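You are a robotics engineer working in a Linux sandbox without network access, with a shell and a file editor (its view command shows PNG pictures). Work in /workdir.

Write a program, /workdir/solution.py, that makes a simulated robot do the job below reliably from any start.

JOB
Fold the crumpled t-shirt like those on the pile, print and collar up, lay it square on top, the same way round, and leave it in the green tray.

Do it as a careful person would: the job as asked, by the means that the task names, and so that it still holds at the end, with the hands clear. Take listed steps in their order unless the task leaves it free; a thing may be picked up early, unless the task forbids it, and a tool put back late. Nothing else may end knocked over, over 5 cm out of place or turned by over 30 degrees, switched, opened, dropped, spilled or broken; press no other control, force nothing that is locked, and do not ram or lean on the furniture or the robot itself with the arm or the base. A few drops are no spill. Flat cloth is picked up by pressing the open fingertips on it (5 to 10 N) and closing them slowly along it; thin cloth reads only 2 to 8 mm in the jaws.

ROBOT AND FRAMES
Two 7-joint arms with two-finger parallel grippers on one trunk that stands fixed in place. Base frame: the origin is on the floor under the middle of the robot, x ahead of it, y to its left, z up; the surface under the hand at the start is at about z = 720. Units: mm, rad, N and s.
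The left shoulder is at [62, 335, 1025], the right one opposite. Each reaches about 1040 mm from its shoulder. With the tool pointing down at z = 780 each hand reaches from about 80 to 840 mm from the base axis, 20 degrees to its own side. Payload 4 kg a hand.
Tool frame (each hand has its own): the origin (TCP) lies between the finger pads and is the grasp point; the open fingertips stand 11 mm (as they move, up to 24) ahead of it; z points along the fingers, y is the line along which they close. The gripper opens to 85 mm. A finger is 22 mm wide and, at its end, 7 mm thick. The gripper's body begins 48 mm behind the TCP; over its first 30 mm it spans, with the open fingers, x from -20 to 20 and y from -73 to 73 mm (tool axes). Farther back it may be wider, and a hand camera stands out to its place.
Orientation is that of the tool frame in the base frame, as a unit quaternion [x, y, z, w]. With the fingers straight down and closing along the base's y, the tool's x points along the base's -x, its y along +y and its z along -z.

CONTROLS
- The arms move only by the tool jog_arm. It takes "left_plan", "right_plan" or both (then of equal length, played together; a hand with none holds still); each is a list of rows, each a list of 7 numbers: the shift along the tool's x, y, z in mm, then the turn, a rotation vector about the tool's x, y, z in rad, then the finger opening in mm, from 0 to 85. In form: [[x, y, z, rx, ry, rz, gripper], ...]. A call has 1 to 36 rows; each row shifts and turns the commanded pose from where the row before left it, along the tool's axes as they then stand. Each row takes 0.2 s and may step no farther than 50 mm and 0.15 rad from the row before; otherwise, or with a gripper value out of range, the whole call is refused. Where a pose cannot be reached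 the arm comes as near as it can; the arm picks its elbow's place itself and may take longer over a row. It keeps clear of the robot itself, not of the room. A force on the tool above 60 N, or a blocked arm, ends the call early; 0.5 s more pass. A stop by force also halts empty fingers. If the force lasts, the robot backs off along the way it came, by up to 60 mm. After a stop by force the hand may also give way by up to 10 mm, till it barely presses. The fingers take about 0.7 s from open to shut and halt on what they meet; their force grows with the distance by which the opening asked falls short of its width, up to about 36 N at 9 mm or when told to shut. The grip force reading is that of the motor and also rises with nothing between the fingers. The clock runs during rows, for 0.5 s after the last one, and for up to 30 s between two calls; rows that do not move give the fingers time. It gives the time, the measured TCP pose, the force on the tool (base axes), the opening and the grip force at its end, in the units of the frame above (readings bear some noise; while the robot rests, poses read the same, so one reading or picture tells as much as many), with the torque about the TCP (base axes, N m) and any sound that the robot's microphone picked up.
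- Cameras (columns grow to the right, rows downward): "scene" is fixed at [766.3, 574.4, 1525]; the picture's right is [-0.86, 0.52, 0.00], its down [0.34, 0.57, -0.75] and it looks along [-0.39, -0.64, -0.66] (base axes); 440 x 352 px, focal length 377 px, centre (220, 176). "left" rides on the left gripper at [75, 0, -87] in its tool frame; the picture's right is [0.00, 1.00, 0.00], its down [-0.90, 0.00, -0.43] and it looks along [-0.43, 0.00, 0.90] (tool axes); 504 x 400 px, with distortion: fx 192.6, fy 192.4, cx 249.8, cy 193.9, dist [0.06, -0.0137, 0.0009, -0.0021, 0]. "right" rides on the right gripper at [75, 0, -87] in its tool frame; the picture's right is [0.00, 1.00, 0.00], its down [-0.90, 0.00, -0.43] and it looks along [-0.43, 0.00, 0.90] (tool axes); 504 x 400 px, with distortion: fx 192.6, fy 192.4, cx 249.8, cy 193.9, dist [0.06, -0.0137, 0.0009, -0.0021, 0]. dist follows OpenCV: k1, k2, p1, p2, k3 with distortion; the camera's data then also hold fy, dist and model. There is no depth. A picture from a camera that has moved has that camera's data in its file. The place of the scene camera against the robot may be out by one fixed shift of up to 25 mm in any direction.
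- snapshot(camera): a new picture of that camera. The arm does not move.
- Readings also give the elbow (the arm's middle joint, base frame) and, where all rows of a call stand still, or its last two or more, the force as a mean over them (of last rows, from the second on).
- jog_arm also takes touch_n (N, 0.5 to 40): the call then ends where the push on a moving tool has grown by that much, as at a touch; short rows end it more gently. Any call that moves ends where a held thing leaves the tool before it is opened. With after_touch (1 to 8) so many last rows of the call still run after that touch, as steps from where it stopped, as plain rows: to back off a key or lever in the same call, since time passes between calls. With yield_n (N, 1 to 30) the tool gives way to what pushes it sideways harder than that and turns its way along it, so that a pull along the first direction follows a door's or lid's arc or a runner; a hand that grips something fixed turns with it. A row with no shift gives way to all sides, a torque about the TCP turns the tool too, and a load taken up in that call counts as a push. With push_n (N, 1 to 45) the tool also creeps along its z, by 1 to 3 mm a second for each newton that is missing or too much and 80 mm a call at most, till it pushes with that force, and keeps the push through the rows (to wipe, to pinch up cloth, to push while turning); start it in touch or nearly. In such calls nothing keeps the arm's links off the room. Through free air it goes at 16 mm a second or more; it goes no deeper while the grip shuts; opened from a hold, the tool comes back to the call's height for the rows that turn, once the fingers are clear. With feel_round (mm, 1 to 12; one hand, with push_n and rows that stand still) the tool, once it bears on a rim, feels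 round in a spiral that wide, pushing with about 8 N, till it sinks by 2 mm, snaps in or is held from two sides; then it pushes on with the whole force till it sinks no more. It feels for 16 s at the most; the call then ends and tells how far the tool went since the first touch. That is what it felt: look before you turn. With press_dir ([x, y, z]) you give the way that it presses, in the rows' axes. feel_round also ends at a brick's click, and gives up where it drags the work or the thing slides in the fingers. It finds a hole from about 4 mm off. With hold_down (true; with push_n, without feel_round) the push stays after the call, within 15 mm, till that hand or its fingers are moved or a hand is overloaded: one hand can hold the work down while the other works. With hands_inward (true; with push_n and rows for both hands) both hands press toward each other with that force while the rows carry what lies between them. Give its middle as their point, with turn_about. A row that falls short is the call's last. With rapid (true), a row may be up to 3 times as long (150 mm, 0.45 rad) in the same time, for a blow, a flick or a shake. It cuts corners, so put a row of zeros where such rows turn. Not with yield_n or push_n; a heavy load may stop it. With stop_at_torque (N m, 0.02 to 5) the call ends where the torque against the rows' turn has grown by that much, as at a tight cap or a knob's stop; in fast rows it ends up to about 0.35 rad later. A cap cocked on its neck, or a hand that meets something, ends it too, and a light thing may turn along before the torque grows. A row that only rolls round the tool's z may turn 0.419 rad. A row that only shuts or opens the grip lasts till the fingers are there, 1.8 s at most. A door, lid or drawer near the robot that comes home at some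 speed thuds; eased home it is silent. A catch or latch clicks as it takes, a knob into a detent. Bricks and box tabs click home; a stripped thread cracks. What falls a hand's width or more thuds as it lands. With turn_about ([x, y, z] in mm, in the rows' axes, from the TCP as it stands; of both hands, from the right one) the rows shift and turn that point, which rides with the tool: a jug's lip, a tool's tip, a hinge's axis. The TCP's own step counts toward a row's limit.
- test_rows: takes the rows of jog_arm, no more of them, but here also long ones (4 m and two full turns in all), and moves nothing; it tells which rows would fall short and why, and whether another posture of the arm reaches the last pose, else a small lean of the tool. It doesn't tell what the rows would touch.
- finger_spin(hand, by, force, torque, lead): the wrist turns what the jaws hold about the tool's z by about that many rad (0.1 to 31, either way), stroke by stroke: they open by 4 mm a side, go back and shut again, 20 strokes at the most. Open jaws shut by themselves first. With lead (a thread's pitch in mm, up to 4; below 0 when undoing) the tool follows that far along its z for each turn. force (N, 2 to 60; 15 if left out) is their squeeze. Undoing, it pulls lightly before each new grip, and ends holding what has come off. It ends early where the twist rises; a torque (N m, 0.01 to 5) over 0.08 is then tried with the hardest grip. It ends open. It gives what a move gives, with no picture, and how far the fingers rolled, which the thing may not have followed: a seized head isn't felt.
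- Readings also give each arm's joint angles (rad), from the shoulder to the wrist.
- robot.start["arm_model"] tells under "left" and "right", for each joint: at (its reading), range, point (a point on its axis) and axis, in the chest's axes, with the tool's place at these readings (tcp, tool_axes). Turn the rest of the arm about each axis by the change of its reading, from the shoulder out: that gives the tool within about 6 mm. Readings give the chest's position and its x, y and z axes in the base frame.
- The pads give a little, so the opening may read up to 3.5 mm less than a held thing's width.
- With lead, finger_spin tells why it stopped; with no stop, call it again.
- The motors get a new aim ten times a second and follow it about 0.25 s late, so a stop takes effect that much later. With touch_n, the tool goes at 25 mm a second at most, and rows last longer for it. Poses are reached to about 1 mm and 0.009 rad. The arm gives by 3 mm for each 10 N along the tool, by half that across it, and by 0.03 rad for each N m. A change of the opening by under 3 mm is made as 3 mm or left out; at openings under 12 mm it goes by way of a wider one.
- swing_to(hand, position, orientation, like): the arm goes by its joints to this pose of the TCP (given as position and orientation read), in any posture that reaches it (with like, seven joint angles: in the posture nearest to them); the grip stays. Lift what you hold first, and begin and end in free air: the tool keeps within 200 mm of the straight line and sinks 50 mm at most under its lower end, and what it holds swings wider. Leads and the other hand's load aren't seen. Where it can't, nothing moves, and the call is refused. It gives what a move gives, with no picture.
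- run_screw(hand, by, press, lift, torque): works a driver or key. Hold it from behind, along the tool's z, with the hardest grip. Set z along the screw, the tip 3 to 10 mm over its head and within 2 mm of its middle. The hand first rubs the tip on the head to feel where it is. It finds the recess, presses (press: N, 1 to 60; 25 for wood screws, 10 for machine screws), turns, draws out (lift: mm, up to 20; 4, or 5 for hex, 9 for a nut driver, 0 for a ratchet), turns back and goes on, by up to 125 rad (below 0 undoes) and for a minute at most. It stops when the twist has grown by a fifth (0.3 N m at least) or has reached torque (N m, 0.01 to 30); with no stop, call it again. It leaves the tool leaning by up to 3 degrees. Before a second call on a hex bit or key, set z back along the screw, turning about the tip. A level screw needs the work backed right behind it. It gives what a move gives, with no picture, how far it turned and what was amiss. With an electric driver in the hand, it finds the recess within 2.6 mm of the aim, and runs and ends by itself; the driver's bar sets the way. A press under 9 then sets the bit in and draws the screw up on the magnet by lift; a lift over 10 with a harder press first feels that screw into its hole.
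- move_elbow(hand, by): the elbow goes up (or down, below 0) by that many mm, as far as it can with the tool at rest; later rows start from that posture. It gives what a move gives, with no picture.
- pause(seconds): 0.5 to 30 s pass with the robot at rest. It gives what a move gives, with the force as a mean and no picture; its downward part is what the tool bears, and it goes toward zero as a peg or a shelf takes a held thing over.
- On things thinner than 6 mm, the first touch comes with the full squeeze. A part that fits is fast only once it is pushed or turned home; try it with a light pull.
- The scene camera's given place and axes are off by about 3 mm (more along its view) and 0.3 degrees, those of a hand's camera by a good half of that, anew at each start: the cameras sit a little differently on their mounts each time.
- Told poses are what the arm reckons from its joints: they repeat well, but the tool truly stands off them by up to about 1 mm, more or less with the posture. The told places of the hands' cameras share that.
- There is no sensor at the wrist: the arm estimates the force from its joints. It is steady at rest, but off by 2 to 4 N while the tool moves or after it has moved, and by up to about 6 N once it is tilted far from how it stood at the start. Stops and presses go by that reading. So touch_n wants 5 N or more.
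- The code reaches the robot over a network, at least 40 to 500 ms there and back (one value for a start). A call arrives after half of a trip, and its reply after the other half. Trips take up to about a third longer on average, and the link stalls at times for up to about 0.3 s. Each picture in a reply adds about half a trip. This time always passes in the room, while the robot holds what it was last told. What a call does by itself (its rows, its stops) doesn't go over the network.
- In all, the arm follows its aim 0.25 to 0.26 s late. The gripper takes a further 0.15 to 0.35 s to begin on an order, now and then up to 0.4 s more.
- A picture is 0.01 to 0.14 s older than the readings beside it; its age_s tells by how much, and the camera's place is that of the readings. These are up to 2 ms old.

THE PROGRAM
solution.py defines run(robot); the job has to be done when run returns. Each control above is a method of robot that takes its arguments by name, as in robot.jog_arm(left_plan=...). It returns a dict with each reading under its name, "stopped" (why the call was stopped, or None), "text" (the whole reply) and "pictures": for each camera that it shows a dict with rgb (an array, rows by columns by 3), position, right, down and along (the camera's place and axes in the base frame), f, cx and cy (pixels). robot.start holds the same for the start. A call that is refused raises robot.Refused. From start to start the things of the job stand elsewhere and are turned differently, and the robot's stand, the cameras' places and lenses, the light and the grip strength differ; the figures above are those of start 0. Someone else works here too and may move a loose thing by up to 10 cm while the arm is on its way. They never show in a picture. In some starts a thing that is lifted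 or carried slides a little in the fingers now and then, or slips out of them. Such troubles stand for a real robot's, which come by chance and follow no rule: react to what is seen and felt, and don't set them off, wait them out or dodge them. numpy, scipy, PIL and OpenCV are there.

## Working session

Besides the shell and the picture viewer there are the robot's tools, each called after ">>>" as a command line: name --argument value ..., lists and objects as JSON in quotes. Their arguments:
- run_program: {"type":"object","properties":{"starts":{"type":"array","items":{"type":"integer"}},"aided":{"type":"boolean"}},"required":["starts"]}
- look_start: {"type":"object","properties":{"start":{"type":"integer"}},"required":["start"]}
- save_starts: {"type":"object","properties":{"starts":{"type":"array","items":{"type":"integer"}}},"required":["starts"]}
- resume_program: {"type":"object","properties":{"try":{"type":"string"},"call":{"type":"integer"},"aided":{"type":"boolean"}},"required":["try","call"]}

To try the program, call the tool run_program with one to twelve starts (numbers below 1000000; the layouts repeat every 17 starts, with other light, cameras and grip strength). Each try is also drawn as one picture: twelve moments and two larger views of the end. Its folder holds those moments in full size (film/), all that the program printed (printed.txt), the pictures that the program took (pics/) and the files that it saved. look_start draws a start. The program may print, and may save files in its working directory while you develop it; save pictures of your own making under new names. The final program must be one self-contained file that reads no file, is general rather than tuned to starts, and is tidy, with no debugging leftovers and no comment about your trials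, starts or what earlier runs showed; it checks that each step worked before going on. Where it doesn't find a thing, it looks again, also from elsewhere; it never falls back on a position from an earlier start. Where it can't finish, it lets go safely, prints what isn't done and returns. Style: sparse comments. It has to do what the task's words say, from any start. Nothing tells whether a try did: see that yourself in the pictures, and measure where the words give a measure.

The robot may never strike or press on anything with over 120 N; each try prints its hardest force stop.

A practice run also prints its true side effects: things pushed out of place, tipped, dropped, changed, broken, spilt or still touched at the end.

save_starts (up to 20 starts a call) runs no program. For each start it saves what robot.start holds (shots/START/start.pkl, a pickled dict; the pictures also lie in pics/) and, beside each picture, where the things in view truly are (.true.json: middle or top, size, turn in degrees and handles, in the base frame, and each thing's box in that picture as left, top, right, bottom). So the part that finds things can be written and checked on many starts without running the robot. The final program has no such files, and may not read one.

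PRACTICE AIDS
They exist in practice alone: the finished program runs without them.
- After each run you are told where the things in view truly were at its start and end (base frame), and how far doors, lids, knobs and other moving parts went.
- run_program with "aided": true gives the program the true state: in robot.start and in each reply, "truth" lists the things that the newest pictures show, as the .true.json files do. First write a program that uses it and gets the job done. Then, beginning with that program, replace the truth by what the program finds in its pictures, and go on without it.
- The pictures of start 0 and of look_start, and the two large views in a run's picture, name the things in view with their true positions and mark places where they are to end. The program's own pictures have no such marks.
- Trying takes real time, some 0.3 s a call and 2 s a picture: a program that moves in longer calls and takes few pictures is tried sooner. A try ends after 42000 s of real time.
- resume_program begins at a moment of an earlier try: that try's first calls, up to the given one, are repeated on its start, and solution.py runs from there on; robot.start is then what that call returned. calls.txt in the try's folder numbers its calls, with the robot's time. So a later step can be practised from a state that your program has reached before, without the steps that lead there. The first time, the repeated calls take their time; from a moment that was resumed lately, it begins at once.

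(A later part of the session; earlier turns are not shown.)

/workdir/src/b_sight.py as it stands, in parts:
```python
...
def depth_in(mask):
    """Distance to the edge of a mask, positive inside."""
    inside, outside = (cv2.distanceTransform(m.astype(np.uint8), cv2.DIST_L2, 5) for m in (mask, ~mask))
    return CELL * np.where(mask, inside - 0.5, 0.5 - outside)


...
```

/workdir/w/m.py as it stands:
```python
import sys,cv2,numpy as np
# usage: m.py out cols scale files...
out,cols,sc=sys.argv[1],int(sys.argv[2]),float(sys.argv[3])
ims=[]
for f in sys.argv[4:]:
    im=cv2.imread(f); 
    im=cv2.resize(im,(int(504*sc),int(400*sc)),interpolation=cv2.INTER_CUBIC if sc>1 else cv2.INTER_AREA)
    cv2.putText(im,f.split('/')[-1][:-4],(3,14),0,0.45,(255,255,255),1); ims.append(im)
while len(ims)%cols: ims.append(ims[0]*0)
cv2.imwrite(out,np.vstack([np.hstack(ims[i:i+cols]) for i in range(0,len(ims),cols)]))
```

```bash
cd /workdir && sed -i 's/    return CELL \* np.where(mask, inside - 0.5, 0.5 - outside)/    return CELL * np.clip(np.where(mask, inside - 0.5, 0.5 - outside), -1e3, 1e3)/' src/b_sight.py; for n in 1 3 13 11; do echo == $n; grep -E '^(stage|SHIRT|MOVE|carry)' /tmp/mock/$n/log.txt | cut -c1-130 | head -13; done; echo; grep -B1 -A3 BUNDLE /tmp/mock/14/log.txt | cut -c1-200; tail -5 /tmp/mock/14/log.txt | cut -c1-200; grep short /tmp/mock14.txt | head -3;  python3 w/m.py w/m0.png 4 0.7 /tmp/mock/{1,3,13}/0{11,12,13,14}*.png
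```

```text
== 1
stage 0.00 255 544 276 1.92
MOVE tip
carry ['left'] 0.67 301 682 724 1.80 0.00 0.00 0.00 400 -400 1080 0.00 0.00 0.00 85
SHIRT 0.37 446 229 0.52 worst 262 area 36896 bar None shoulders 28 hem 249 sleeves 61
MOVE ends
carry ['right', 'left'] 0.44 486 422 720 0.55 0.00 0.00 0.00 612 87 720 0.40 0.00 0.00 0.00
SHIRT 0.50 430 233 -0.51 worst 210 area 64780 bar 540 174 shoulders 11 hem 196 sleeves 84
MOVE shoulders
carry ['left', 'right'] 2.37 620 252 720 1.44 0.00 0.00 0.00 496 65 720 0.68 0.00 0.00 0.00
SHIRT 0.51 505 327 1.74 worst 89 area 87492 bar None shoulders 44 hem 76 sleeves 71
MOVE tip
carry ['left'] 0.55 687 432 720 1.80 0.00 0.00 0.00 400 -400 1080 0.00 0.00 0.00 85
SHIRT 0.39 410 250 -0.03 worst 330 area 30980 bar None shoulders 14 hem 315 sleeves 113
== 3
stage 0.00 0.00 472 -228 -1.92
MOVE tip
carry ['left'] 1.15 333 521 724 -1.19 0.00 0.00 0.00 400 -400 1080 0.00 0.00 0.00 85
SHIRT 0.43 358 -215 1.24 worst 267 area 36296 bar None shoulders 150 hem 206 sleeves 252
MOVE ends
carry ['right', 'left'] 0.24 464 -53 720 0.53 0.00 0.00 0.00 406 -422 720 0.04 0.00 0.00 0.00
SHIRT 0.50 561 -276 -2.72 worst 198 area 69000 bar None shoulders 40 hem 182 sleeves 45
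MOVE tip
carry ['right'] 0.29 400 400 1080 0.00 0.00 0.00 85 657 -98 720 -0.61 0.00 0.00 0.00
SHIRT 0.41 386 -223 -1.73 worst 226 area 38072 bar 437 -305 shoulders 127 hem 201 sleeves 212
MOVE tip
carry ['right'] 0.16 400 400 1080 0.00 0.00 0.00 85 535 -61 720 -0.59 0.00 0.00 0.00
SHIRT 0.45 556 -246 0.94 worst 258 area 39920 bar None shoulders 212 hem 92 sleeves 245
== 13
stage 0.00 230 652 60 1.57
MOVE tip
carry ['left'] 1.08 699 438 724 0.43 0.00 0.00 0.00 400 -400 1080 0.00 0.00 0.00 85
SHIRT 0.38 736 70 1.77 worst 218 area 40180 bar None shoulders 136 hem 203 sleeves 191
MOVE ends
carry ['right', 'left'] 0.28 623 231 720 0.04 0.00 0.00 0.00 659 -136 720 -0.07 0.00 0.00 0.00
SHIRT 0.50 749 42 -2.40 worst 193 area 71548 bar 665 -27 shoulders 30 hem 180 sleeves 43
MOVE tip
carry ['left'] 0.55 782 235 720 -0.15 0.09 -0.01 0.00 400 -400 1080 0.00 0.00 0.00 85
SHIRT 0.35 746 60 -1.66 worst 247 area 31804 bar None shoulders 157 hem 211 sleeves 232
MOVE ends
carry ['right', 'left'] 0.34 652 244 720 -0.13 0.00 0.00 0.00 666 -114 720 0.16 0.00 0.00 0.00
SHIRT 0.56 763 56 -2.36 worst 199 area 71084 bar 685 -19 shoulders 14 hem 188 sleeves 54
== 11
stage -70 230 556 312 1.92
MOVE tip
carry ['left'] 0.67 282 720 724 1.69 0.00 0.00 0.00 400 -400 1080 0.00 0.00 0.00 85
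SHIRT 0.40 657 319 -1.13 worst 262 area 37860 bar None shoulders 183 hem 142 sleeves 248
MOVE ends
carry ['right', 'left'] 0.56 493 457 720 0.50 0.00 0.00 0.00 620 130 720 0.30 0.09 0.03 0.00
SHIRT 0.59 462 248 -0.54 worst 199 area 71492 bar 557 194 shoulders 6.13 hem 185 sleeves 73
MOVE shoulders
carry ['left', 'right'] 3.04 650 265 720 1.41 0.00 0.00 0.00 530 80 720 1.01 0.00 0.00 0.00
SHIRT 0.99 529 364 1.77 worst 2.01 area 119488 bar None shoulders 1.22 hem 1.24 sleeves 1.56
carry ['right', 'left'] 0.11 322 397 720 1.77 0.03 -0.15 0.00 444 166 720 -1.37 0.00 0.00 0.00
carry ['right', 'left'] 1.47 706 476 720 1.77 0.00 0.00 0.00 683 216 720 1.42 0.10 0.62 0.00

 . t91.7 dt1.5 r0 n4 l[351 304 1120 0.20 l0.20 e0 F0,0,0 w85.0 g0 el130] r[417 -30 1120 0.20 l0.20 e0 F0,0,0 w85.0 g0 el270] 
BUNDLE 471 155 1.75 189 148 28 -1.58
 . t94.3 dt2.6 r0 n5 l[400 400 1080 0.00 l0.00 e1 F0,0,0 w85.0 g0 el170] r[526 -417 940 -0.07 l0.20 e0 F0,0,0 w85.0 g0 el247] 
 . t95.5 dt1.2 r0 n1 l[400 400 1080 0.00 l0.00 e1 F0,0,0 w85.0 g0 el170] r[533 -317 940 -0.07 l0.20 e0 F0,0,0 w85.0 g0 el264] 
carry ['right'] 0.19 400 400 1080 0.00 0.00 0.00 85 462 204 730 0.18 0.14 -0.12 0.00
 . t95.5 dt1.2 r0 n1 l[400 400 1080 0.00 l0.00 e1 F0,0,0 w85.0 g0 el170] r[533 -317 940 -0.07 l0.20 e0 F0,0,0 w85.0 g0 el264] 
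carry ['right'] 0.19 400 400 1080 0.00 0.00 0.00 85 462 204 730 0.18 0.14 -0.12 0.00
 . t98.1 dt2.6 r1 n8 l[400 400 1080 0.00 l0.00 e1 F0,0,0 w85.0 g0 el170] r[456 238 755 0.18 l0.19 e33 F0,0,0 w70.0 g0 el203] 
 . t99.6 dt1.5 r0 n4 l[400 400 1080 0.00 l0.00 e1 F0,0,0 w85.0 g0 el170] r[428 222 900 0.67 l0.20 e0 F0,0,0 w70.0 g0 el165] 
 . t101.7 dt2.1 r0 n7 l[400 400 1080 0.00 l0.00 e1 F0,0,0 w85.0 g0 el170] r[400 -400 1080 0.00 l0.00 e42 F0,0,0 w85.0 g0 el265] 
MOCK short right 15 [394. 221. 821.] [ 1.59  1.07  1.15  1.52  1.81 -1.01 -3.05]
MOCK short right 21 [392. 228. 872.] [ 1.63  1.06  1.3   1.47  1.83 -1.15 -3.05]
MOCK short right 11 [478.  55. 907.] [ 1.46  1.21  1.66  1.36  2.   -1.57 -3.05]
```

View /workdir/w/m0.png

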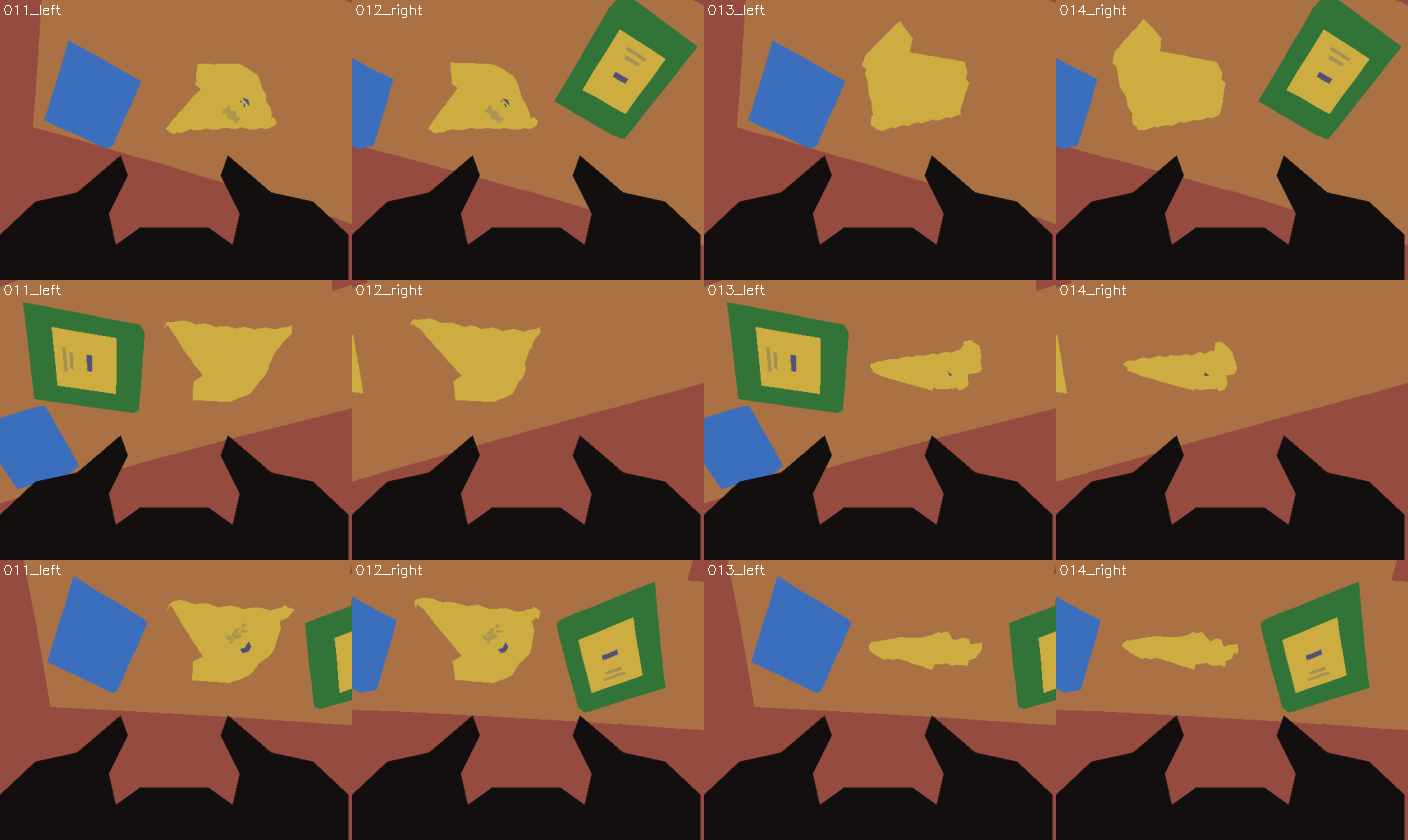

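```bash
cd /workdir; ls; wc -l src/*; cat src/a_base.py
```

```text
build.py
pics
runs
shots
solution.py
src
start0
w
  240 src/a_base.py
  212 src/b_sight.py
  118 src/c_shirt.py
  160 src/d_plan.py
   18 src/debug.py
  281 src/e_job.py
 1029 total
"""Spread a crumpled t-shirt on the table, fold it like those on the pile and lay it on top."""
import itertools
import math

import cv2
import numpy as np
from scipy import ndimage
from scipy.spatial.transform import Rotation

HANDS = ('left', 'right')
SIDE = {'left': 1, 'right': -1}
SHOULDER = {'left': np.array([62.0, 335, 1025]), 'right': np.array([62.0, -335, 1025])}
UPPER_ARM, FOREARM = 420.6, 314.5
TIP = 24.0          # shut fingertips ahead of the TCP
HAND = 334.0        # shut fingertips ahead of the wrist
TABLE = 720.0


class Trouble(Exception):
    """A step did not work."""


class NoWay(Trouble):
    """The hands cannot make a move; nothing has been touched."""


def unit(v):
    return np.divide(v, max(math.hypot(*v), 1e-9))


def heading(angle):
    return np.array([np.cos(angle), np.sin(angle)])


def angle_of(v):
    return float(np.arctan2(v[1], v[0]))


def left_of(v):
    return np.array([-v[1], v[0]])


def frame_of(way):
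    """Rows: this way and the way to its left."""
    return np.array([way, left_of(way)])


def wrap(angle):
    return (angle + np.pi) % (2 * np.pi) - np.pi


def dist(a, b):
    return math.dist(np.ravel(a), np.ravel(b))


# ---------------------------------------------------------------- arms
# A pose is [x, y, z of the fingertips, yaw, lean x, lean y, opening]. The yaw is the heading of the
# camera's side of the hand; the lean is the way the fingers point off the vertical, in rad.

def pose(xy, z, yaw, lean=(0, 0), gap=0):
    return np.array([xy[0], xy[1], z, yaw, lean[0], lean[1], gap], float)


def altered(p, shift=(0, 0), up=0, turn=0, lean=(0, 0), gap=None):
    q = p + [shift[0], shift[1], up, turn, lean[0], lean[1], 0]
    if gap is not None:
        q[6] = gap
    return q


def axes(p):
    c, s = np.cos(p[3]), np.sin(p[3])
    return cv2.Rodrigues(np.array([p[5], -p[4], 0.0]))[0] @ [[c, s, 0], [s, -c, 0], [0, 0, -1]]


def pointing(p):
    tilt = np.hypot(p[4], p[5])
    return np.append(p[4:6] * np.sinc(tilt / np.pi), -np.cos(tilt))


def skeleton(hand, p):
    """Shoulder, raised elbow, wrist and fingertips."""
    shoulder, wrist = SHOULDER[hand], p[:3] - HAND * pointing(p)
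    span = min(dist(wrist, shoulder), UPPER_ARM + FOREARM - 1)
    way = unit(wrist - shoulder)
    along = (UPPER_ARM ** 2 - FOREARM ** 2 + span ** 2) / (2 * span)
    rise = np.sqrt(max(UPPER_ARM ** 2 - along ** 2, 0))
    return np.array([shoulder, shoulder + along * way + rise * unit([0, 0, 1] - way[2] * way), wrist, p[:3]])


def camera_of(p):
    return p[:3] + axes(p) @ (85, 0, -111)


def reachable(hand, p):
    shoulder, elbow, wrist, tip = skeleton(hand, p)
    bend = np.arccos(np.clip(unit(wrist - elbow) @ unit(tip - wrist), -1, 1))
    return 252 < dist(wrist, shoulder) < 708 and bend < 1.92 and camera_of(p)[2] > TABLE + 70


def outward(hand, xy):
    return unit(np.asarray(xy)[:2] - SHOULDER[hand][:2])


def facing(xy):
    """The way both arms together face to work at a place."""
    return unit(np.add(xy, [300, 0]))


def leaned(hand, p, level=False):
    """The pose with the least added lean that the arm reaches. A `level` lean keeps both fingertips as low."""
    way = outward(hand, p)
    if dist(skeleton(hand, p)[2], SHOULDER[hand]) < 300:
        way = -way
    if level:
        way = np.sign(way @ heading(p[3])) * heading(p[3])
    for tilt in np.arange(0, 0.75 if level else 1.25, 0.03):
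        q = altered(p, lean=tilt * way)
        if reachable(hand, q):
            return q
    raise Trouble(f'the {hand} hand does not reach {np.round(p[:3])}')


def twist(hand, xy, yaw):
    """How far the last joint is from the middle of its range."""
    return abs(yaw - angle_of(outward(hand, xy)))


def arm_gap(poses):
    """Room between the two arms."""
    t = np.linspace(0, 1, 9)
    radii = np.append(np.stack([t * 0 + 60, t * 0 + 57, np.interp(t, [0, 0.7, 0.8, 1], [62, 62, 50, 18])], 1), 48)
    balls = []
    for hand in HANDS:
        joints = skeleton(hand, poses[hand])
        balls.append(np.vstack([*(joints[:-1] + t[:, None, None] * np.diff(joints, axis=0)), camera_of(poses[hand])]))
    return float((np.linalg.norm(balls[0][:, None] - balls[1], axis=2) - radii[:, None] - radii).min())


def settled(poses, level=False):
    """Both hands' poses, leaned as far as reach and the room between the arms demand."""
    left, right = poses['left'][:2], poses['right'][:2]
    apart = unit(unit(left - right) + 1.2 * left_of(facing((left + right) / 2)))
    ways = {hand: -SIDE[hand] * apart for hand in HANDS}
    if level:
        ways = {hand: way @ heading(poses[hand][3]) * heading(poses[hand][3]) for hand, way in ways.items()}
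    for tilt in np.arange(0, 0.7, 0.04):
        tried = {hand: leaned(hand, altered(poses[hand], lean=tilt * ways[hand]), level) for hand in HANDS}
        if arm_gap(tried) > 0:
            return tried
    raise Trouble('the arms would meet')


def between(a, b, step, turn):
    """Evenly spaced poses from a to b."""
    rows = 1
    for hand in b:
        swing = dist(a[hand][3:6], b[hand][3:6])
        rows = max(rows, int(np.ceil((dist(a[hand][:3], b[hand][:3]) + TIP * swing) / step)), int(np.ceil(swing / turn)))
    return [{hand: a[hand] + (b[hand] - a[hand]) * k / rows for hand in b} for k in range(1, rows + 1)]


def route(start, legs):
    """Rows through the legs. A leg is a pace in mm a row and the poses of the hands that move."""
    rows = []
    for pace, goal in legs:
        goal = {**start, **goal}
        rows += [settled(row) for row in between(start, goal, pace, 0.34)]
        start = goal
    return rows


class Arms:
    def __init__(self, robot):
        self.robot, self.state, self.at = robot, robot.start, {}
        for hand in HANDS:
            roll = self.state[hand + '_joint angles'][6]
            self.at[hand] = self.measured(hand, -SIDE[hand] * roll, min(85, self.width(hand)))

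    def width(self, hand):
        return self.state[hand + '_width']

    def squeeze(self, hand):
        return self.state[hand + '_grip_force']

    def wait(self):
        self.state = self.robot.pause(seconds=0.5)

    def force(self, hand):
        return np.array(self.state[hand + '_contact_force'])

    def measured(self, hand, near_yaw, gap):
        frame = Rotation.from_quat(self.state[hand + '_orientation']).as_matrix()
        z = frame[:, 2]
        lean = unit(z[:2]) * np.arccos(np.clip(-z[2], -1, 1))
        x = Rotation.from_rotvec([-lean[1], lean[0], 0]).apply(frame[:, 0])
        tip = self.state[hand + '_position'] + TIP * z
        return pose(tip, tip[2], near_yaw + wrap(angle_of(x) - near_yaw), lean, gap)

    def go(self, *legs):
        self.play(route(self.at, legs), rapid=True)

    def play(self, rows, pressing=False, tolerant=False, **options):
        step, turn = (140, 0.43) if options.get('rapid') else (46, 0.14)
        track = []
        for row in rows:
            track += between(track[-1] if track else self.at, row, step, turn)
        for first in range(0, len(track), 36):
            self._jog(track[first:first + 36], pressing, tolerant or 'touch_n' in options, options)

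    def _jog(self, track, pressing, tolerant, options):
        plans = {}
        for hand in track[0]:
            poses = [self.at[hand]] + [row[hand] for row in track]
            frames = [axes(p) for p in poses]
            tcps = [p[:3] - TIP * f[:, 2] for p, f in zip(poses, frames)]
            plans[hand + '_plan'] = [
                [*(frames[i].T @ (tcps[i + 1] - tcps[i])).tolist(),
                 *Rotation.from_matrix(frames[i].T @ frames[i + 1]).as_rotvec().tolist(),
                 float(np.clip(poses[i + 1][6], 0, 85))] for i in range(len(track))]
        try:
            self.state = self.robot.jog_arm(**plans, **options)
        except self.robot.Refused as refusal:
            raise Trouble(f'a move was refused: {refusal}')
        log_move(self, track, options)  #D
        short = False
        for hand, goal in track[-1].items():
            nearest = min([self.at[hand]] + [row[hand] for row in track],
                          key=lambda p: dist(axes(p), Rotation.from_quat(self.state[hand + '_orientation']).as_matrix()))
            now = self.measured(hand, nearest[3], goal[6])
            miss = dist(now[:3], goal[:3]) + 100 * dist(now[3:6], goal[3:6])
            short |= miss > 25
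            self.at[hand] = now if self.state['stopped'] or miss > (25 if pressing else 7) else goal
        if not tolerant and (short or self.state['stopped']):
            raise Trouble(f"a move ended early: {self.state['stopped'] or 'out of reach'}")

    def picture(self, camera):
        reply = self.robot.snapshot(camera=camera)
        log_snap(camera, reply)  #D
        return reply['pictures'][camera]
```

```bash
cd /workdir; cat src/b_sight.py src/c_shirt.py
```

```text
# ---------------------------------------------------------------- sight
# Pictures are turned into maps of level planes: rows along x, columns along y.

CELL = 2.0
ORIGIN = np.array([100.0, -1150.0])
GRID = np.stack(np.meshgrid(np.arange(520), np.arange(1150), indexing='ij'), -1) * CELL + ORIGIN
FAR = 900.0         # the hands stay short of the wall behind the table
RIM = {'basket': TABLE + 45, 'tray': TABLE + 60}
FINGER_OUTLINE = [(0, 400), (0, 322), (45, 282), (90, 280), (112, 264), (148, 222), (168, 215), (184, 218),
                  (190, 250), (164, 306), (170, 338), (198, 316), (250, 316), (250, 400)]


def sample(chart, points):
    index = np.round((np.asarray(points) - ORIGIN) / CELL).astype(int)
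    return chart[np.clip(index[..., 0], 0, chart.shape[0] - 1), np.clip(index[..., 1], 0, chart.shape[1] - 1)]


def painted(polygon):
    chart = np.zeros(GRID.shape[:2], np.uint8)
    cv2.fillPoly(chart, [np.round((polygon - ORIGIN) / CELL * 16).astype(np.int32)[:, ::-1]], 1, shift=4)
    return chart > 0


def depth_in(mask):
    """Distance to the edge of a mask, positive inside."""
    inside, outside = (cv2.distanceTransform(m.astype(np.uint8), cv2.DIST_L2, 5) for m in (mask, ~mask))
    return CELL * np.clip(np.where(mask, inside - 0.5, 0.5 - outside), -1e3, 1e3)


def opened(mask, mm):
    size = int(mm / CELL) | 1
    return cv2.morphologyEx(mask.astype(np.uint8), cv2.MORPH_OPEN, cv2.getStructuringElement(cv2.MORPH_ELLIPSE, (size, size))) > 0


def closed(mask, mm):
    return ~opened(~mask, mm)


def area(mask):
    return float(mask.sum()) * CELL ** 2


def outline(mask):
    """Edge of the largest patch, counter-clockwise; None without one."""
    contours, _ = cv2.findContours(mask.astype(np.uint8), cv2.RETR_EXTERNAL, cv2.CHAIN_APPROX_NONE)
    if not contours:
        return None
    points = max(contours, key=cv2.contourArea)[:, 0, ::-1] * CELL + ORIGIN
    return points if cv2.contourArea(points.astype(np.float32), True) > 0 else points[::-1]


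def patch(mask):
    edge = outline(mask)
    return mask if edge is None else painted(edge)


def hull(mask):
    edge = outline(mask)
    return mask if edge is None else painted(cv2.convexHull(edge.astype(np.float32))[:, 0])


class View:
    """One picture of a hand's camera, taken with open fingers, sorted into kinds of surface."""

    def __init__(self, picture):
        self.camera, self.pixels = picture, {}
        rgb = cv2.GaussianBlur(np.asarray(picture['rgb'], np.float32), (0, 0), 0.7)
        logs = np.log(rgb + 4)
        red, yellow = logs[..., 0] - logs[..., 1], logs[..., 1] - logs[..., 2]
        seen = np.ones(red.shape, np.uint8)
        fingers = np.array(FINGER_OUTLINE)
        cv2.fillPoly(seen, [fingers, fingers * [-1, 1] + [498, 0]], 0)
        seen[310:, -8:] = 0
        wood = (seen > 0) & (red > 0.12) & (red < 0.65) & (yellow > 0.2) & (np.abs(yellow - red - 0.15) < 0.3)
        if wood.mean() > 0.05:
            red += np.clip(0.4 - np.median(red[wood]), -0.02, 0.14)
            yellow += np.clip(0.5 - np.median(yellow[wood]), -0.02, 0.16)
        lit = rgb.max(2) > 22
        cloth = np.minimum.reduce([yellow - 0.17 - 1.8 * red, yellow - 0.57, 2 * red + 0.1])
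        self.layers = {
            'seen': seen - 0.5,
            'cloth': np.where(lit, cloth, -0.3),
            'tray': np.where(lit, np.minimum(-0.15 - red, yellow - 0.2), -0.3),
            'basket': np.where(lit, np.minimum(0.05 - yellow, -0.03 - red), -0.3),
            'wood': np.where(lit, np.minimum(red - 0.1, yellow - np.maximum(0.2, 1.15 * red - 0.15)), -0.3),
            'yellow': yellow,
            'light': logs[..., 1]}

    def chart(self, layer, z):
        if z not in self.pixels:
            c = self.camera
            frame = np.array([c['right'], c['down'], c['along']], np.float32)
            rays = (GRID - c['position'][:2]).astype(np.float32) @ frame[:, :2].T + np.float32(z - c['position'][2]) * frame[:, 2]
            x, y = (rays[..., i] / np.maximum(rays[..., 2], 1) for i in (0, 1))
            k1, k2, p1, p2, _ = c['dist']
            r = np.minimum(x * x + y * y, 3.5)
            bulge = 1 + k1 * r + k2 * r * r
            self.pixels[z] = ((x * bulge + 2 * p1 * x * y + p2 * (r + 2 * x * x)) * c['f'] + c['cx'],
                              np.where(r < 3.2, (y * bulge + p1 * (r + 2 * y * y) + 2 * p2 * x * y) * c['fy'] + c['cy'], -9))
        u, v = (m.astype(np.float32) for m in self.pixels[z])
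        return cv2.remap(self.layers[layer].astype(np.float32), u, v, cv2.INTER_LINEAR, borderValue=-1)

    def mask(self, layer, z):
        return (self.chart(layer, z) > 0) & (self.chart('seen', z) > 0.4)


def agreed(views, layer, z):
    """Where all views that see a place show this surface there."""
    some = np.any([view.mask(layer, z) for view in views], 0)
    return some & np.all([view.mask(layer, z) | ~view.mask('seen', z) for view in views], 0)


def cloth_in(views, z, within):
    """The largest piece of cloth within a region, with its dark folds filled in."""
    return patch(opened(closed(agreed(views, 'cloth', z) & within, 22), 8))


def container(views, kind):
    """Footprint of the basket or the tray; None if it is not in view."""
    top, foot = (hull(opened(np.any([view.mask(kind, z) for view in views], 0), 5)) for z in (RIM[kind], TABLE))
    return top & foot if area(top & foot) > 9000 else None


def table_top(views, basket):
    """The table, from its near edge and from where its colour or brightness breaks off on the left."""
    x, y = GRID[:, 0, 0], GRID[0, :, 1]
    known = np.any([view.mask('seen', TABLE) for view in views], 0)
    top = np.any([view.mask(layer, TABLE) for view in views for layer in ('wood', 'cloth', 'tray', 'basket')], 0)
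    gaps, nearest = ndimage.distance_transform_edt(~known, return_indices=True)
    top = patch(opened(closed(top[tuple(nearest)], 24) & (gaps * CELL < 70), 60))
    near = np.median(x[top.argmax(0)][np.abs(y) < 450])
    rows = (x > max(near + 30, 340)) & (x < 800)
    light = np.percentile(views[0].chart('light', TABLE)[rows], 70, axis=0)
    ends = (top[rows].mean(0) < 0.3) | (np.roll(light, 6) - light > 0.25)
    left = y[ends & (y > y[basket.any(0)].max() + 110)].min(initial=y[-1])
    return (GRID[..., 0] > near) & (GRID[..., 0] < FAR) & (GRID[..., 1] < left)


class Box:
    """The smallest rectangle round a mask; `way` runs along its longer side."""

    def __init__(self, mask):
        centre, size, degrees = cv2.minAreaRect(outline(mask).astype(np.float32))
        self.centre, self.size = np.array(centre), np.sort(size)[::-1] + CELL
        self.way = heading(np.radians(degrees + 90 * (size[1] > size[0])))


def print_marks(views, mask, z):
    """How much bluer than the cloth each place within the mask is."""
    inner = depth_in(mask) > 12
    total, count = np.zeros(mask.shape), np.zeros(mask.shape)
    for view in views:
        yellow, seen = view.chart('yellow', z), view.mask('seen', z) & inner
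        if seen.any():
            total += seen * (np.median(yellow[seen]) - yellow)
            count += seen
    return total / np.maximum(count, 1)


def print_bar(marks):
    """Middle of the solid bar under the collar; None if it does not show."""
    blurred = cv2.GaussianBlur(marks, (0, 0), 4 / CELL)
    if blurred.max() < 0.5:
        return None
    labels, _ = ndimage.label(blurred > 0.6 * blurred.max())
    return GRID[labels == labels.flat[blurred.argmax()]].mean(0)


class Bundle:
    """A folded shirt or the pile: centre, way to the collar, length and width."""

    def __init__(self, views, mask, z):
        self.mask, self.z, self.edge = mask, z, outline(mask)
        marks = print_marks(views, mask, z)
        self.bar = print_bar(marks)
        if self.bar is None:
            raise Trouble('no print shows on the folded shirt')
        offsets = GRID[mask] - self.bar
        weights = np.clip(marks[mask] - 0.12, 0, 0.3) * (np.linalg.norm(offsets, axis=1) > 22)
        rough = angle_of(-(weights @ offsets))
        self.way = heading(min(rough + np.radians(np.arange(-40, 40.1, 0.5)), key=self.unevenness))
        (back, right), (front, left) = self.extent(self.way)
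        self.length, self.width = front - back, left - right
        self.centre = (front + back) / 2 * self.way + (left + right) / 2 * left_of(self.way)

    def extent(self, way):
        flat = self.edge @ frame_of(way).T
        return np.percentile(flat, 4, axis=0), np.percentile(flat, 96, axis=0)

    def unevenness(self, angle):
        """How far the edge runs from the two sides and the folded end of its rectangle."""
        way = heading(angle)
        along, across = self.edge @ way, self.edge @ left_of(way)
        (back, right), (_, left) = self.extent(way)
        return np.minimum(np.abs([along - back, across - right, across - left]).min(0), 15).mean()


def top_height(views, middle, heights):
    """The height at which two views of the cloth round a place look alike."""
    near = np.linalg.norm(GRID - middle, axis=2) < 70
    return max(heights, key=lambda z: np.corrcoef(*(view.chart('yellow', z)[near] for view in views))[0, 1])


def pile_in(views):
    tray = container(views, 'tray')
    if tray is None:
        raise Trouble('the tray is not in view')
    rough = cloth_in(views, RIM['tray'], tray)
    if area(rough) < 12000:
        raise Trouble('no pile shows in the tray')
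    z = top_height(views, GRID[rough].mean(0), TABLE + np.arange(20, 100, 4))
    return Bundle(views, cloth_in(views, z - 4, tray), z)
# ---------------------------------------------------------------- the shirt's shape
# Shirt coordinates: from its middle toward the collar, and to the left of that.

HEM, ARMPIT, CUFF, SLEEVE = (-198, 138), (30, 138), (24, 178), (74, 222)
SHOULDER_TIP, NECK = (172, 119), (197, 48)
HALF_PATTERN = np.array([HEM, ARMPIT, CUFF, SLEEVE, SHOULDER_TIP, NECK, (185, 0)], float)
PATTERN = np.vstack([HALF_PATTERN * [1, -1], HALF_PATTERN[-2::-1]])
HOME = np.array([600.0, 0.0])
PATTERN_DEPTH = cv2.GaussianBlur(depth_in(painted(PATTERN + HOME)), (0, 0), 1.5)
PATTERN_SLOPE = np.stack(np.gradient(PATTERN_DEPTH, CELL), -1)
HOLDS = {'shoulders': (SHOULDER_TIP, (-0.93, -0.37)), 'hem': (HEM, (0.8, -0.6)), 'sleeves': (SLEEVE, (0, -1))}


def beads(ring, spacing):
    """Evenly spaced points on a counter-clockwise ring, and the inward way at each."""
    loop = np.vstack([ring, ring[:1]])
    run = np.append(0, np.cumsum(np.linalg.norm(np.diff(loop, axis=0), axis=1)))
    marks = np.arange(0, run[-1], spacing)

    def at(shift):
        return np.stack([np.interp(marks + shift, run, column, period=run[-1]) for column in loop.T], 1)

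    tangent = at(10) - at(-10)
    tangent /= np.maximum(np.linalg.norm(tangent, axis=1, keepdims=True), 1e-6)
    return (at(-3) + at(0) + at(3)) / 3, tangent[:, ::-1] * [-1, 1]


def likeness(points, inward):
    """For edge points in shirt coordinates: how well each lies on the pattern's edge, and how deep inside it."""
    depth = sample(PATTERN_DEPTH, points + HOME)
    facing = (sample(PATTERN_SLOPE, points + HOME) * inward).sum(-1) > 0.6
    return facing * np.clip(1.15 - np.abs(depth) / 20, 0, 1), depth


def fit_score(points, inward):
    match, depth = likeness(points, inward)
    return match.mean(-1) - 0.5 * (depth < -22).mean(-1)


def refined(edge, inward, centre, angle):
    for _ in range(12):
        frame = frame_of(heading(angle))
        points = (edge - centre) @ frame.T
        match, depth = likeness(points, inward @ frame.T)
        slope = sample(PATTERN_SLOPE, points + HOME)
        rates = np.column_stack([slope, (slope * points[:, ::-1] * [-1, 1]).sum(1) / 150])
        step = np.linalg.solve(rates.T * match @ rates + np.eye(3), rates.T @ (match * depth))
        centre, angle = centre + step[:2] @ frame, angle + step[2] / 150
    frame = frame_of(heading(angle))
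    return fit_score((edge - centre) @ frame.T, inward @ frame.T), centre, angle


class Shirt:
    """The cloth on the table, and the place of the flat pattern that explains most of its edge."""

    def __init__(self, views, mask):
        self.mask, self.depth = mask, depth_in(mask)
        self.middle = GRID[mask].mean(0)
        self.edge, self.inward = beads(outline(mask), 5)
        self.bar = print_bar(print_marks(views, mask, TABLE + 4))
        shifts = np.mgrid[-168:169:14, -168:169:14].reshape(2, -1).T
        guesses = []
        for angle in np.radians(np.arange(0, 360, 6)):
            frame = frame_of(heading(angle))
            scores = fit_score((self.edge[::4] - self.middle) @ frame.T + shifts[:, None], self.inward[::4] @ frame.T)
            guesses.append((scores.max(), self.middle - shifts[scores.argmax()] @ frame, angle))
        guesses.sort(key=lambda guess: -guess[0])
        self.score, self.centre, angle = max((refined(self.edge, self.inward, *guess[1:]) for guess in guesses[:14]),
                                             key=lambda fit: fit[0])
        self.way = heading(angle)
        self.frame = frame_of(self.way)

    def place(self, point):
        return self.centre + np.asarray(point) @ self.frame

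    def local(self, points):
        return (points - self.centre) @ self.frame.T

    def misfit(self, point, radius):
        """Mean distance of the pattern's edge round one of its points from the cloth's edge."""
        rim, _ = beads(PATTERN, 5)
        return float(np.abs(sample(self.depth, self.place(rim[np.linalg.norm(rim - point, axis=1) < radius]))).mean())

    def worst(self):
        """Greatest distance between the edges of the pattern and the cloth."""
        missing = -sample(self.depth, self.place(beads(PATTERN, 5)[0])).min()
        return float(max(missing, -sample(PATTERN_DEPTH, self.local(self.edge) + HOME).min()))

    def grip_at(self, point, inward, bite=20, **options):
        """A grip on the cloth's edge nearest to a point of the pattern."""
        inward = unit(inward) @ self.frame
        target = self.place(point) - 8 * inward
        return Grip(self.edge[np.linalg.norm(self.edge - target, axis=1).argmin()], inward, bite, **options)

    def grips(self, hold):
        point, inward = HOLDS[hold]
        return [self.grip_at(np.multiply(point, [1, side]), np.multiply(inward, [1, side]), 22) for side in (1, -1)]

    def exposure(self, hold):
        return max(self.misfit(np.multiply(HOLDS[hold][0], [1, side]), 45) for side in (1, -1))

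    def ends(self):
        """Grips at the two places of the edge that lie farthest apart."""
        spans = np.linalg.norm(self.edge[:, None] - self.edge, axis=2)
        return [tip_grip(self.mask, self.edge[i]) for i in np.unravel_index(spans.argmax(), spans.shape)]


def tip_grip(mask, tip, **options):
    points = GRID[mask]
    return Grip(tip, unit(points[np.linalg.norm(points - tip, axis=1) < 40].mean(0) - tip), 22, **options)


def loose_tips(mask, **options):
    """Grips on the parts that stick out farthest from a heap, best first."""
    edge, _ = beads(outline(mask), 5)
    reach = np.linalg.norm(edge - GRID[mask].mean(0), axis=1) - 0.7 * sample(depth_in(opened(mask, 100)), edge)
    peaks = np.flatnonzero(reach == ndimage.maximum_filter1d(reach, 15, mode='wrap'))
    return [tip_grip(mask, edge[i], **options) for i in sorted(peaks, key=lambda i: -reach[i])]
```

```bash
cd /workdir; cat src/d_plan.py src/debug.py build.py
```

```text
# ---------------------------------------------------------------- planning
# A station is (pace, the held points as x, y, z, how far they have turned since the pinch).

FAST, CARRY, SLOW = 110, 80, 36
PARK = {hand: pose((400, 400 * SIDE[hand]), 1080, 0, gap=85) for hand in HANDS}
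STAGE = np.array([(a * x, b * y) for x, y in ((235, 0), (225, 70), (205, 140), (140, 185), (74, 222), (0, 222), (90, 70))
                  for a in (1, -1) for b in (1, -1)], float)


class Grip:
    """A pinch `bite` mm inside an edge: one finger pins the cloth, the other sweeps the edge up to it."""

    def __init__(self, edge, inward, bite, thick=2, floor=TABLE, gap=None, swivel=1.6):
        self.point, self.inward, self.thick, self.swivel = edge + bite * inward, inward, thick, swivel
        self.gap, self.z = gap or min(bite + 20, 85), floor + thick - 2

    def opening(self, shut):
        """The open pose from which the fingers close to this one."""
        closing = axes(shut)[:, 1]
        shift = -self.gap / 2 * (closing[:2] @ self.inward) * closing
        return altered(shut, shift[:2], shift[2], gap=self.gap)

    def poses(self, hand, walls):
        """Costs and poses of the ways to pinch here."""
        scoop = np.arcsin((self.thick - 2) / self.gap) * self.inward
        for off, half_turns in itertools.product((0, 0.35, -0.35, 0.7, -0.7, 1.1, -1.1, 1.5), range(-2, 2)):
            yaw = angle_of(self.inward) + off + np.pi * (half_turns + 0.5)
            if abs(off) > self.swivel or twist(hand, self.point, yaw) > 2.55:
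                continue
            shut = pose(self.point, self.z, yaw, scoop)
            try:
                shut[4:6] = leaned(hand, self.opening(leaned(hand, shut, True)), True)[4:6]
            except Trouble:
                continue
            knuckles = self.opening(shut)[:2] + np.outer(np.linspace(-1, 1, 7), left_of(heading(yaw))) * (self.gap / 2 + 20)
            if walls is None or sample(walls, knuckles).min() > 14:
                yield 0.7 * abs(off) + dist(shut[4:6], scoop), shut


class Carry:
    """The best way to pinch at the grips and take them through the stations of one of the paths."""

    def __init__(self, at, grips, paths, walls):
        poses = {(hand, i): list(grip.poses(hand, walls)) for hand in HANDS for i, grip in enumerate(grips)}
        best = np.inf
        for hands, (path, extra) in itertools.product(itertools.permutations(HANDS, len(grips)), paths):
            try:
                cost, shut, legs = self.tried(at, hands, path, poses)
            except Trouble:
                continue
            if cost + extra < best:
                best, self.grips, self.shut, self.legs = cost + extra, dict(zip(hands, grips)), shut, legs
        if best == np.inf:
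            raise NoWay('the hands cannot make the move')
        self.cost = best  #D
        log('carry', list(self.grips), best, *self.shut.values())  #D

    @staticmethod
    def tried(at, hands, path, poses):
        if len(hands) == 2:
            for _, points, _ in path:
                line = SIDE[hands[0]] * (points[0, :2] - points[1, :2])
                if unit(line) @ left_of(facing(points[:, :2].mean(0))) < -0.45:
                    raise Trouble('the arms would cross')
        total, shut = 0, dict(PARK)
        for i, hand in enumerate(hands):
            options = []
            for cost, p in poses[hand, i]:
                wound = max(twist(hand, points[i], p[3] + turn) for _, points, turn in path)
                toward = unit(path[0][1][1 - i, :2] - p[:2]) @ heading(p[3]) if len(hands) == 2 else 0
                lean = leaned(hand, pose(path[-1][1][i], path[-1][1][i, 2], 0))[4:6]
                under = max(0, -lean @ heading(p[3] + path[-1][2]))
                if wound < 2.55 and under < 0.35:
                    options.append((cost + 0.08 * abs(p[3] - at[hand][3]) + 0.15 * toward + under, p))
            if not options:
                raise Trouble('no pinch suits')
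            cost, shut[hand] = min(options, key=lambda option: option[0])
            total += cost
        wanted, shut = shut, settled(shut, True)
        total += sum(dist(shut[hand], wanted[hand]) for hand in hands)
        legs = [(pace, {hand: pose(points[i], points[i, 2], shut[hand][3] + turn) for i, hand in enumerate(hands)})
                for pace, points, turn in path]
        leans = [max(math.hypot(*p[4:6]) for p in settled({**PARK, **goal}).values()) for _, goal in legs]
        return total + 0.5 * max(leans) + leans[-1] + 0.15 * abs(path[-1][2]), shut, legs


def lay_path(grips, end, travel, turn, hang, floor=TABLE, drag=55, slack=0, rise=35):
    """Lift what hangs from the grips, turn it, and draw it out along `travel` till they are round `end`."""
    points = np.array([grip.point for grip in grips])
    middle = points.mean(0)
    spread = points - middle
    taut = spread * (1 + slack / max(dist(points[0], points[-1]), 1))
    start, top = end - (hang + drag) * travel, floor + hang + rise

    def station(pace, centre, z, share, offsets=taut):
        return pace, np.column_stack([centre + offsets @ frame_of(heading(share * turn)), np.full(len(grips), z)]), share * turn

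    path = [station(SLOW, middle, grips[0].z + 35, 0, spread), station(CARRY, middle, top, 0)]
    path += [station(CARRY, middle + k * (start - 20 * travel - middle), top, k) for k in (0.25, 0.5, 0.75, 1)]
    return path + [station(SLOW, start - 10 * travel, floor + hang + 10, 1),
                   station(SLOW, start + 0.3 * hang * travel, floor + 0.75 * hang, 1),
                   station(SLOW, end - 30 * travel, floor + 35, 1), station(SLOW, end, floor + 12, 1)]


def fold_path(grips, goals, landing):
    """Arcs that bring the grips over to their goals."""
    path = []
    for phase in np.linspace(0, np.pi, 9)[1:]:
        share = (1 - np.cos(phase)) / 2
        rows = [(*(grip.point + share * (goal - grip.point)),
                 grip.z + share * (landing - grip.z) + np.sin(phase) * (0.36 * dist(goal, grip.point) + 4))
                for grip, goal in zip(grips, goals)]
        path.append((60, np.array(rows), 0))
    return path


def strain(centres, way):
    """How far the hands would have to stretch or cramp to fold a shirt that lies at these centres."""
    frame, cost = frame_of(way), 0
    near = -np.sign(frame[1, 0])
    for hand in HANDS:
        if SIDE[hand] * way[1] > 0:
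            own = [(74, 205), (74, -205), (165, -110 * near), (-110, 70 * near)]
        else:
            own = [(-180, 125), (-180, -125), (140, 100 * near)]
        reach = np.linalg.norm(centres[:, None] + own @ frame - SHOULDER[hand][:2], axis=2)
        cost += 0.5 * np.clip(reach.max(1) - 670, 0, None) + 0.6 * np.clip(280 - reach.min(1), 0, None)
    return cost


def best_stage(room):
    """Cost, centre and way to the collar of the best place to spread the shirt; `room` gives points' clearance."""
    centres = np.mgrid[400:701:12, -300:421:12].reshape(2, -1).T
    found = []
    for angle in np.radians(np.arange(40, 141, 10)):
        cost = 0.3 * np.clip(14 - room(centres[:, None] + STAGE @ frame_of(heading(angle))).min(1), 0, None) ** 2
        cost += 70 * np.abs(angle - np.pi / 2 - np.arctan2(centres[:, 1], centres[:, 0]))
        cost += 0.03 * np.linalg.norm(centres - [510, 0], axis=1)
        for way in (heading(angle), -heading(angle)):
            total = cost + strain(centres, way)
            found.append((total.min(), centres[total.argmin()].astype(float), way))
    return min(found, key=lambda stage: stage[0])


def arrange(table, tray, basket):
    """How far to slide the basket aside, and the centre and long way of the stage that this leaves."""
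    on_table, off_tray, off_basket = depth_in(table), -depth_in(tray), -depth_in(basket)
    fixed = np.minimum(on_table - 15, off_tray - 40)
    rim = outline(basket)[::5]
    shifts = [np.zeros(2)] + [np.array(shift, float) for shift in itertools.product((0, -70, 70, 140), range(80, 561, 25))]
    options = []
    for shift in shifts:
        moved = rim + shift
        if shift.any() and (sample(on_table, moved).min() < -15 or sample(off_tray, moved).min() < 20
                            or not 340 < dist(moved.mean(0), SHOULDER['left'][:2]) < 660):
            continue
        cost, centre, way = best_stage(lambda points: np.minimum(sample(fixed, points), sample(off_basket, points - shift) - 32))
        options.append((cost + 15 * shift.any() + 0.03 * math.hypot(*shift), shift, centre, way))
    log('arrange', *[min(options, key=lambda option: option[0])[0], options[0][0]])  #D
    return min(options, key=lambda option: option[0])[1:]


import time as _time
_T = {'real': _time.time(), 't': 0}
def _f(v): return ' '.join(str(int(round(x))) if abs(x) > 9 else '%.2f' % x for x in np.ravel(v))
def log(*a):
    with open('log.txt', 'a') as f: print(*[_f(x) if isinstance(x, (np.ndarray, float, np.floating)) else x for x in a], file=f)
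def log_move(arms, track, options):
    L = arms.state; now = _time.time()
    log(' . t%.1f dt%.1f r%.0f n%d' % (L['t'], L['t'] - _T['t'], now - _T['real'], len(track)), *[
        '%s[%s e%.0f F%s w%.1f g%.0f el%.0f]' % (h[0], _f(g[:4])+' l%.2f' % math.hypot(*g[4:6]), dist(arms.measured(h, g[3], 0)[:3], g[:3]), ','.join('%.0f' % x for x in arms.force(h)), arms.width(h), arms.squeeze(h), dist(L[h + '_elbow'], skeleton(h, g)[1])) for h, g in track[-1].items()], (L['stopped'] or '')[:90])
    _T.update(real=now, t=L['t'])
    for ln in L['text'].split('\n'):
        if ln and not ln.startswith(('t:', 'left_', 'right_', 'chest', 'left joints', 'right joints', 'stopped')): log('    >', ln[:250])
def log_snap(camera, reply):
    _T['n'] = _T.get('n', 0) + 1
    for x in reply.get('truth') or []:
        if x['name'] == 'yellow t-shirt' and camera != 'left': log('  truth', camera, *['%s=%s' % (k, _f(v) if not isinstance(v, str) else v) for k, v in x.items() if k not in ('name', 'box', 'corners')])
import sys,re,glob
# build.py [final] [extra files]: joins src/[a-z]_*.py into solution.py; '#D' lines and debug.py only in debug builds
final='final' in sys.argv; files=[a for a in sys.argv[1:] if a.endswith('.py')] or sorted(glob.glob('src/[a-z]_*.py'))
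s='\n\n'.join(open(f).read() for f in files)
if final: s=''.join(l for l in s.splitlines(True) if not l.rstrip().endswith('#D'))
else: s+=open('src/debug.py').read()
open('solution.py','w').write(s)
```

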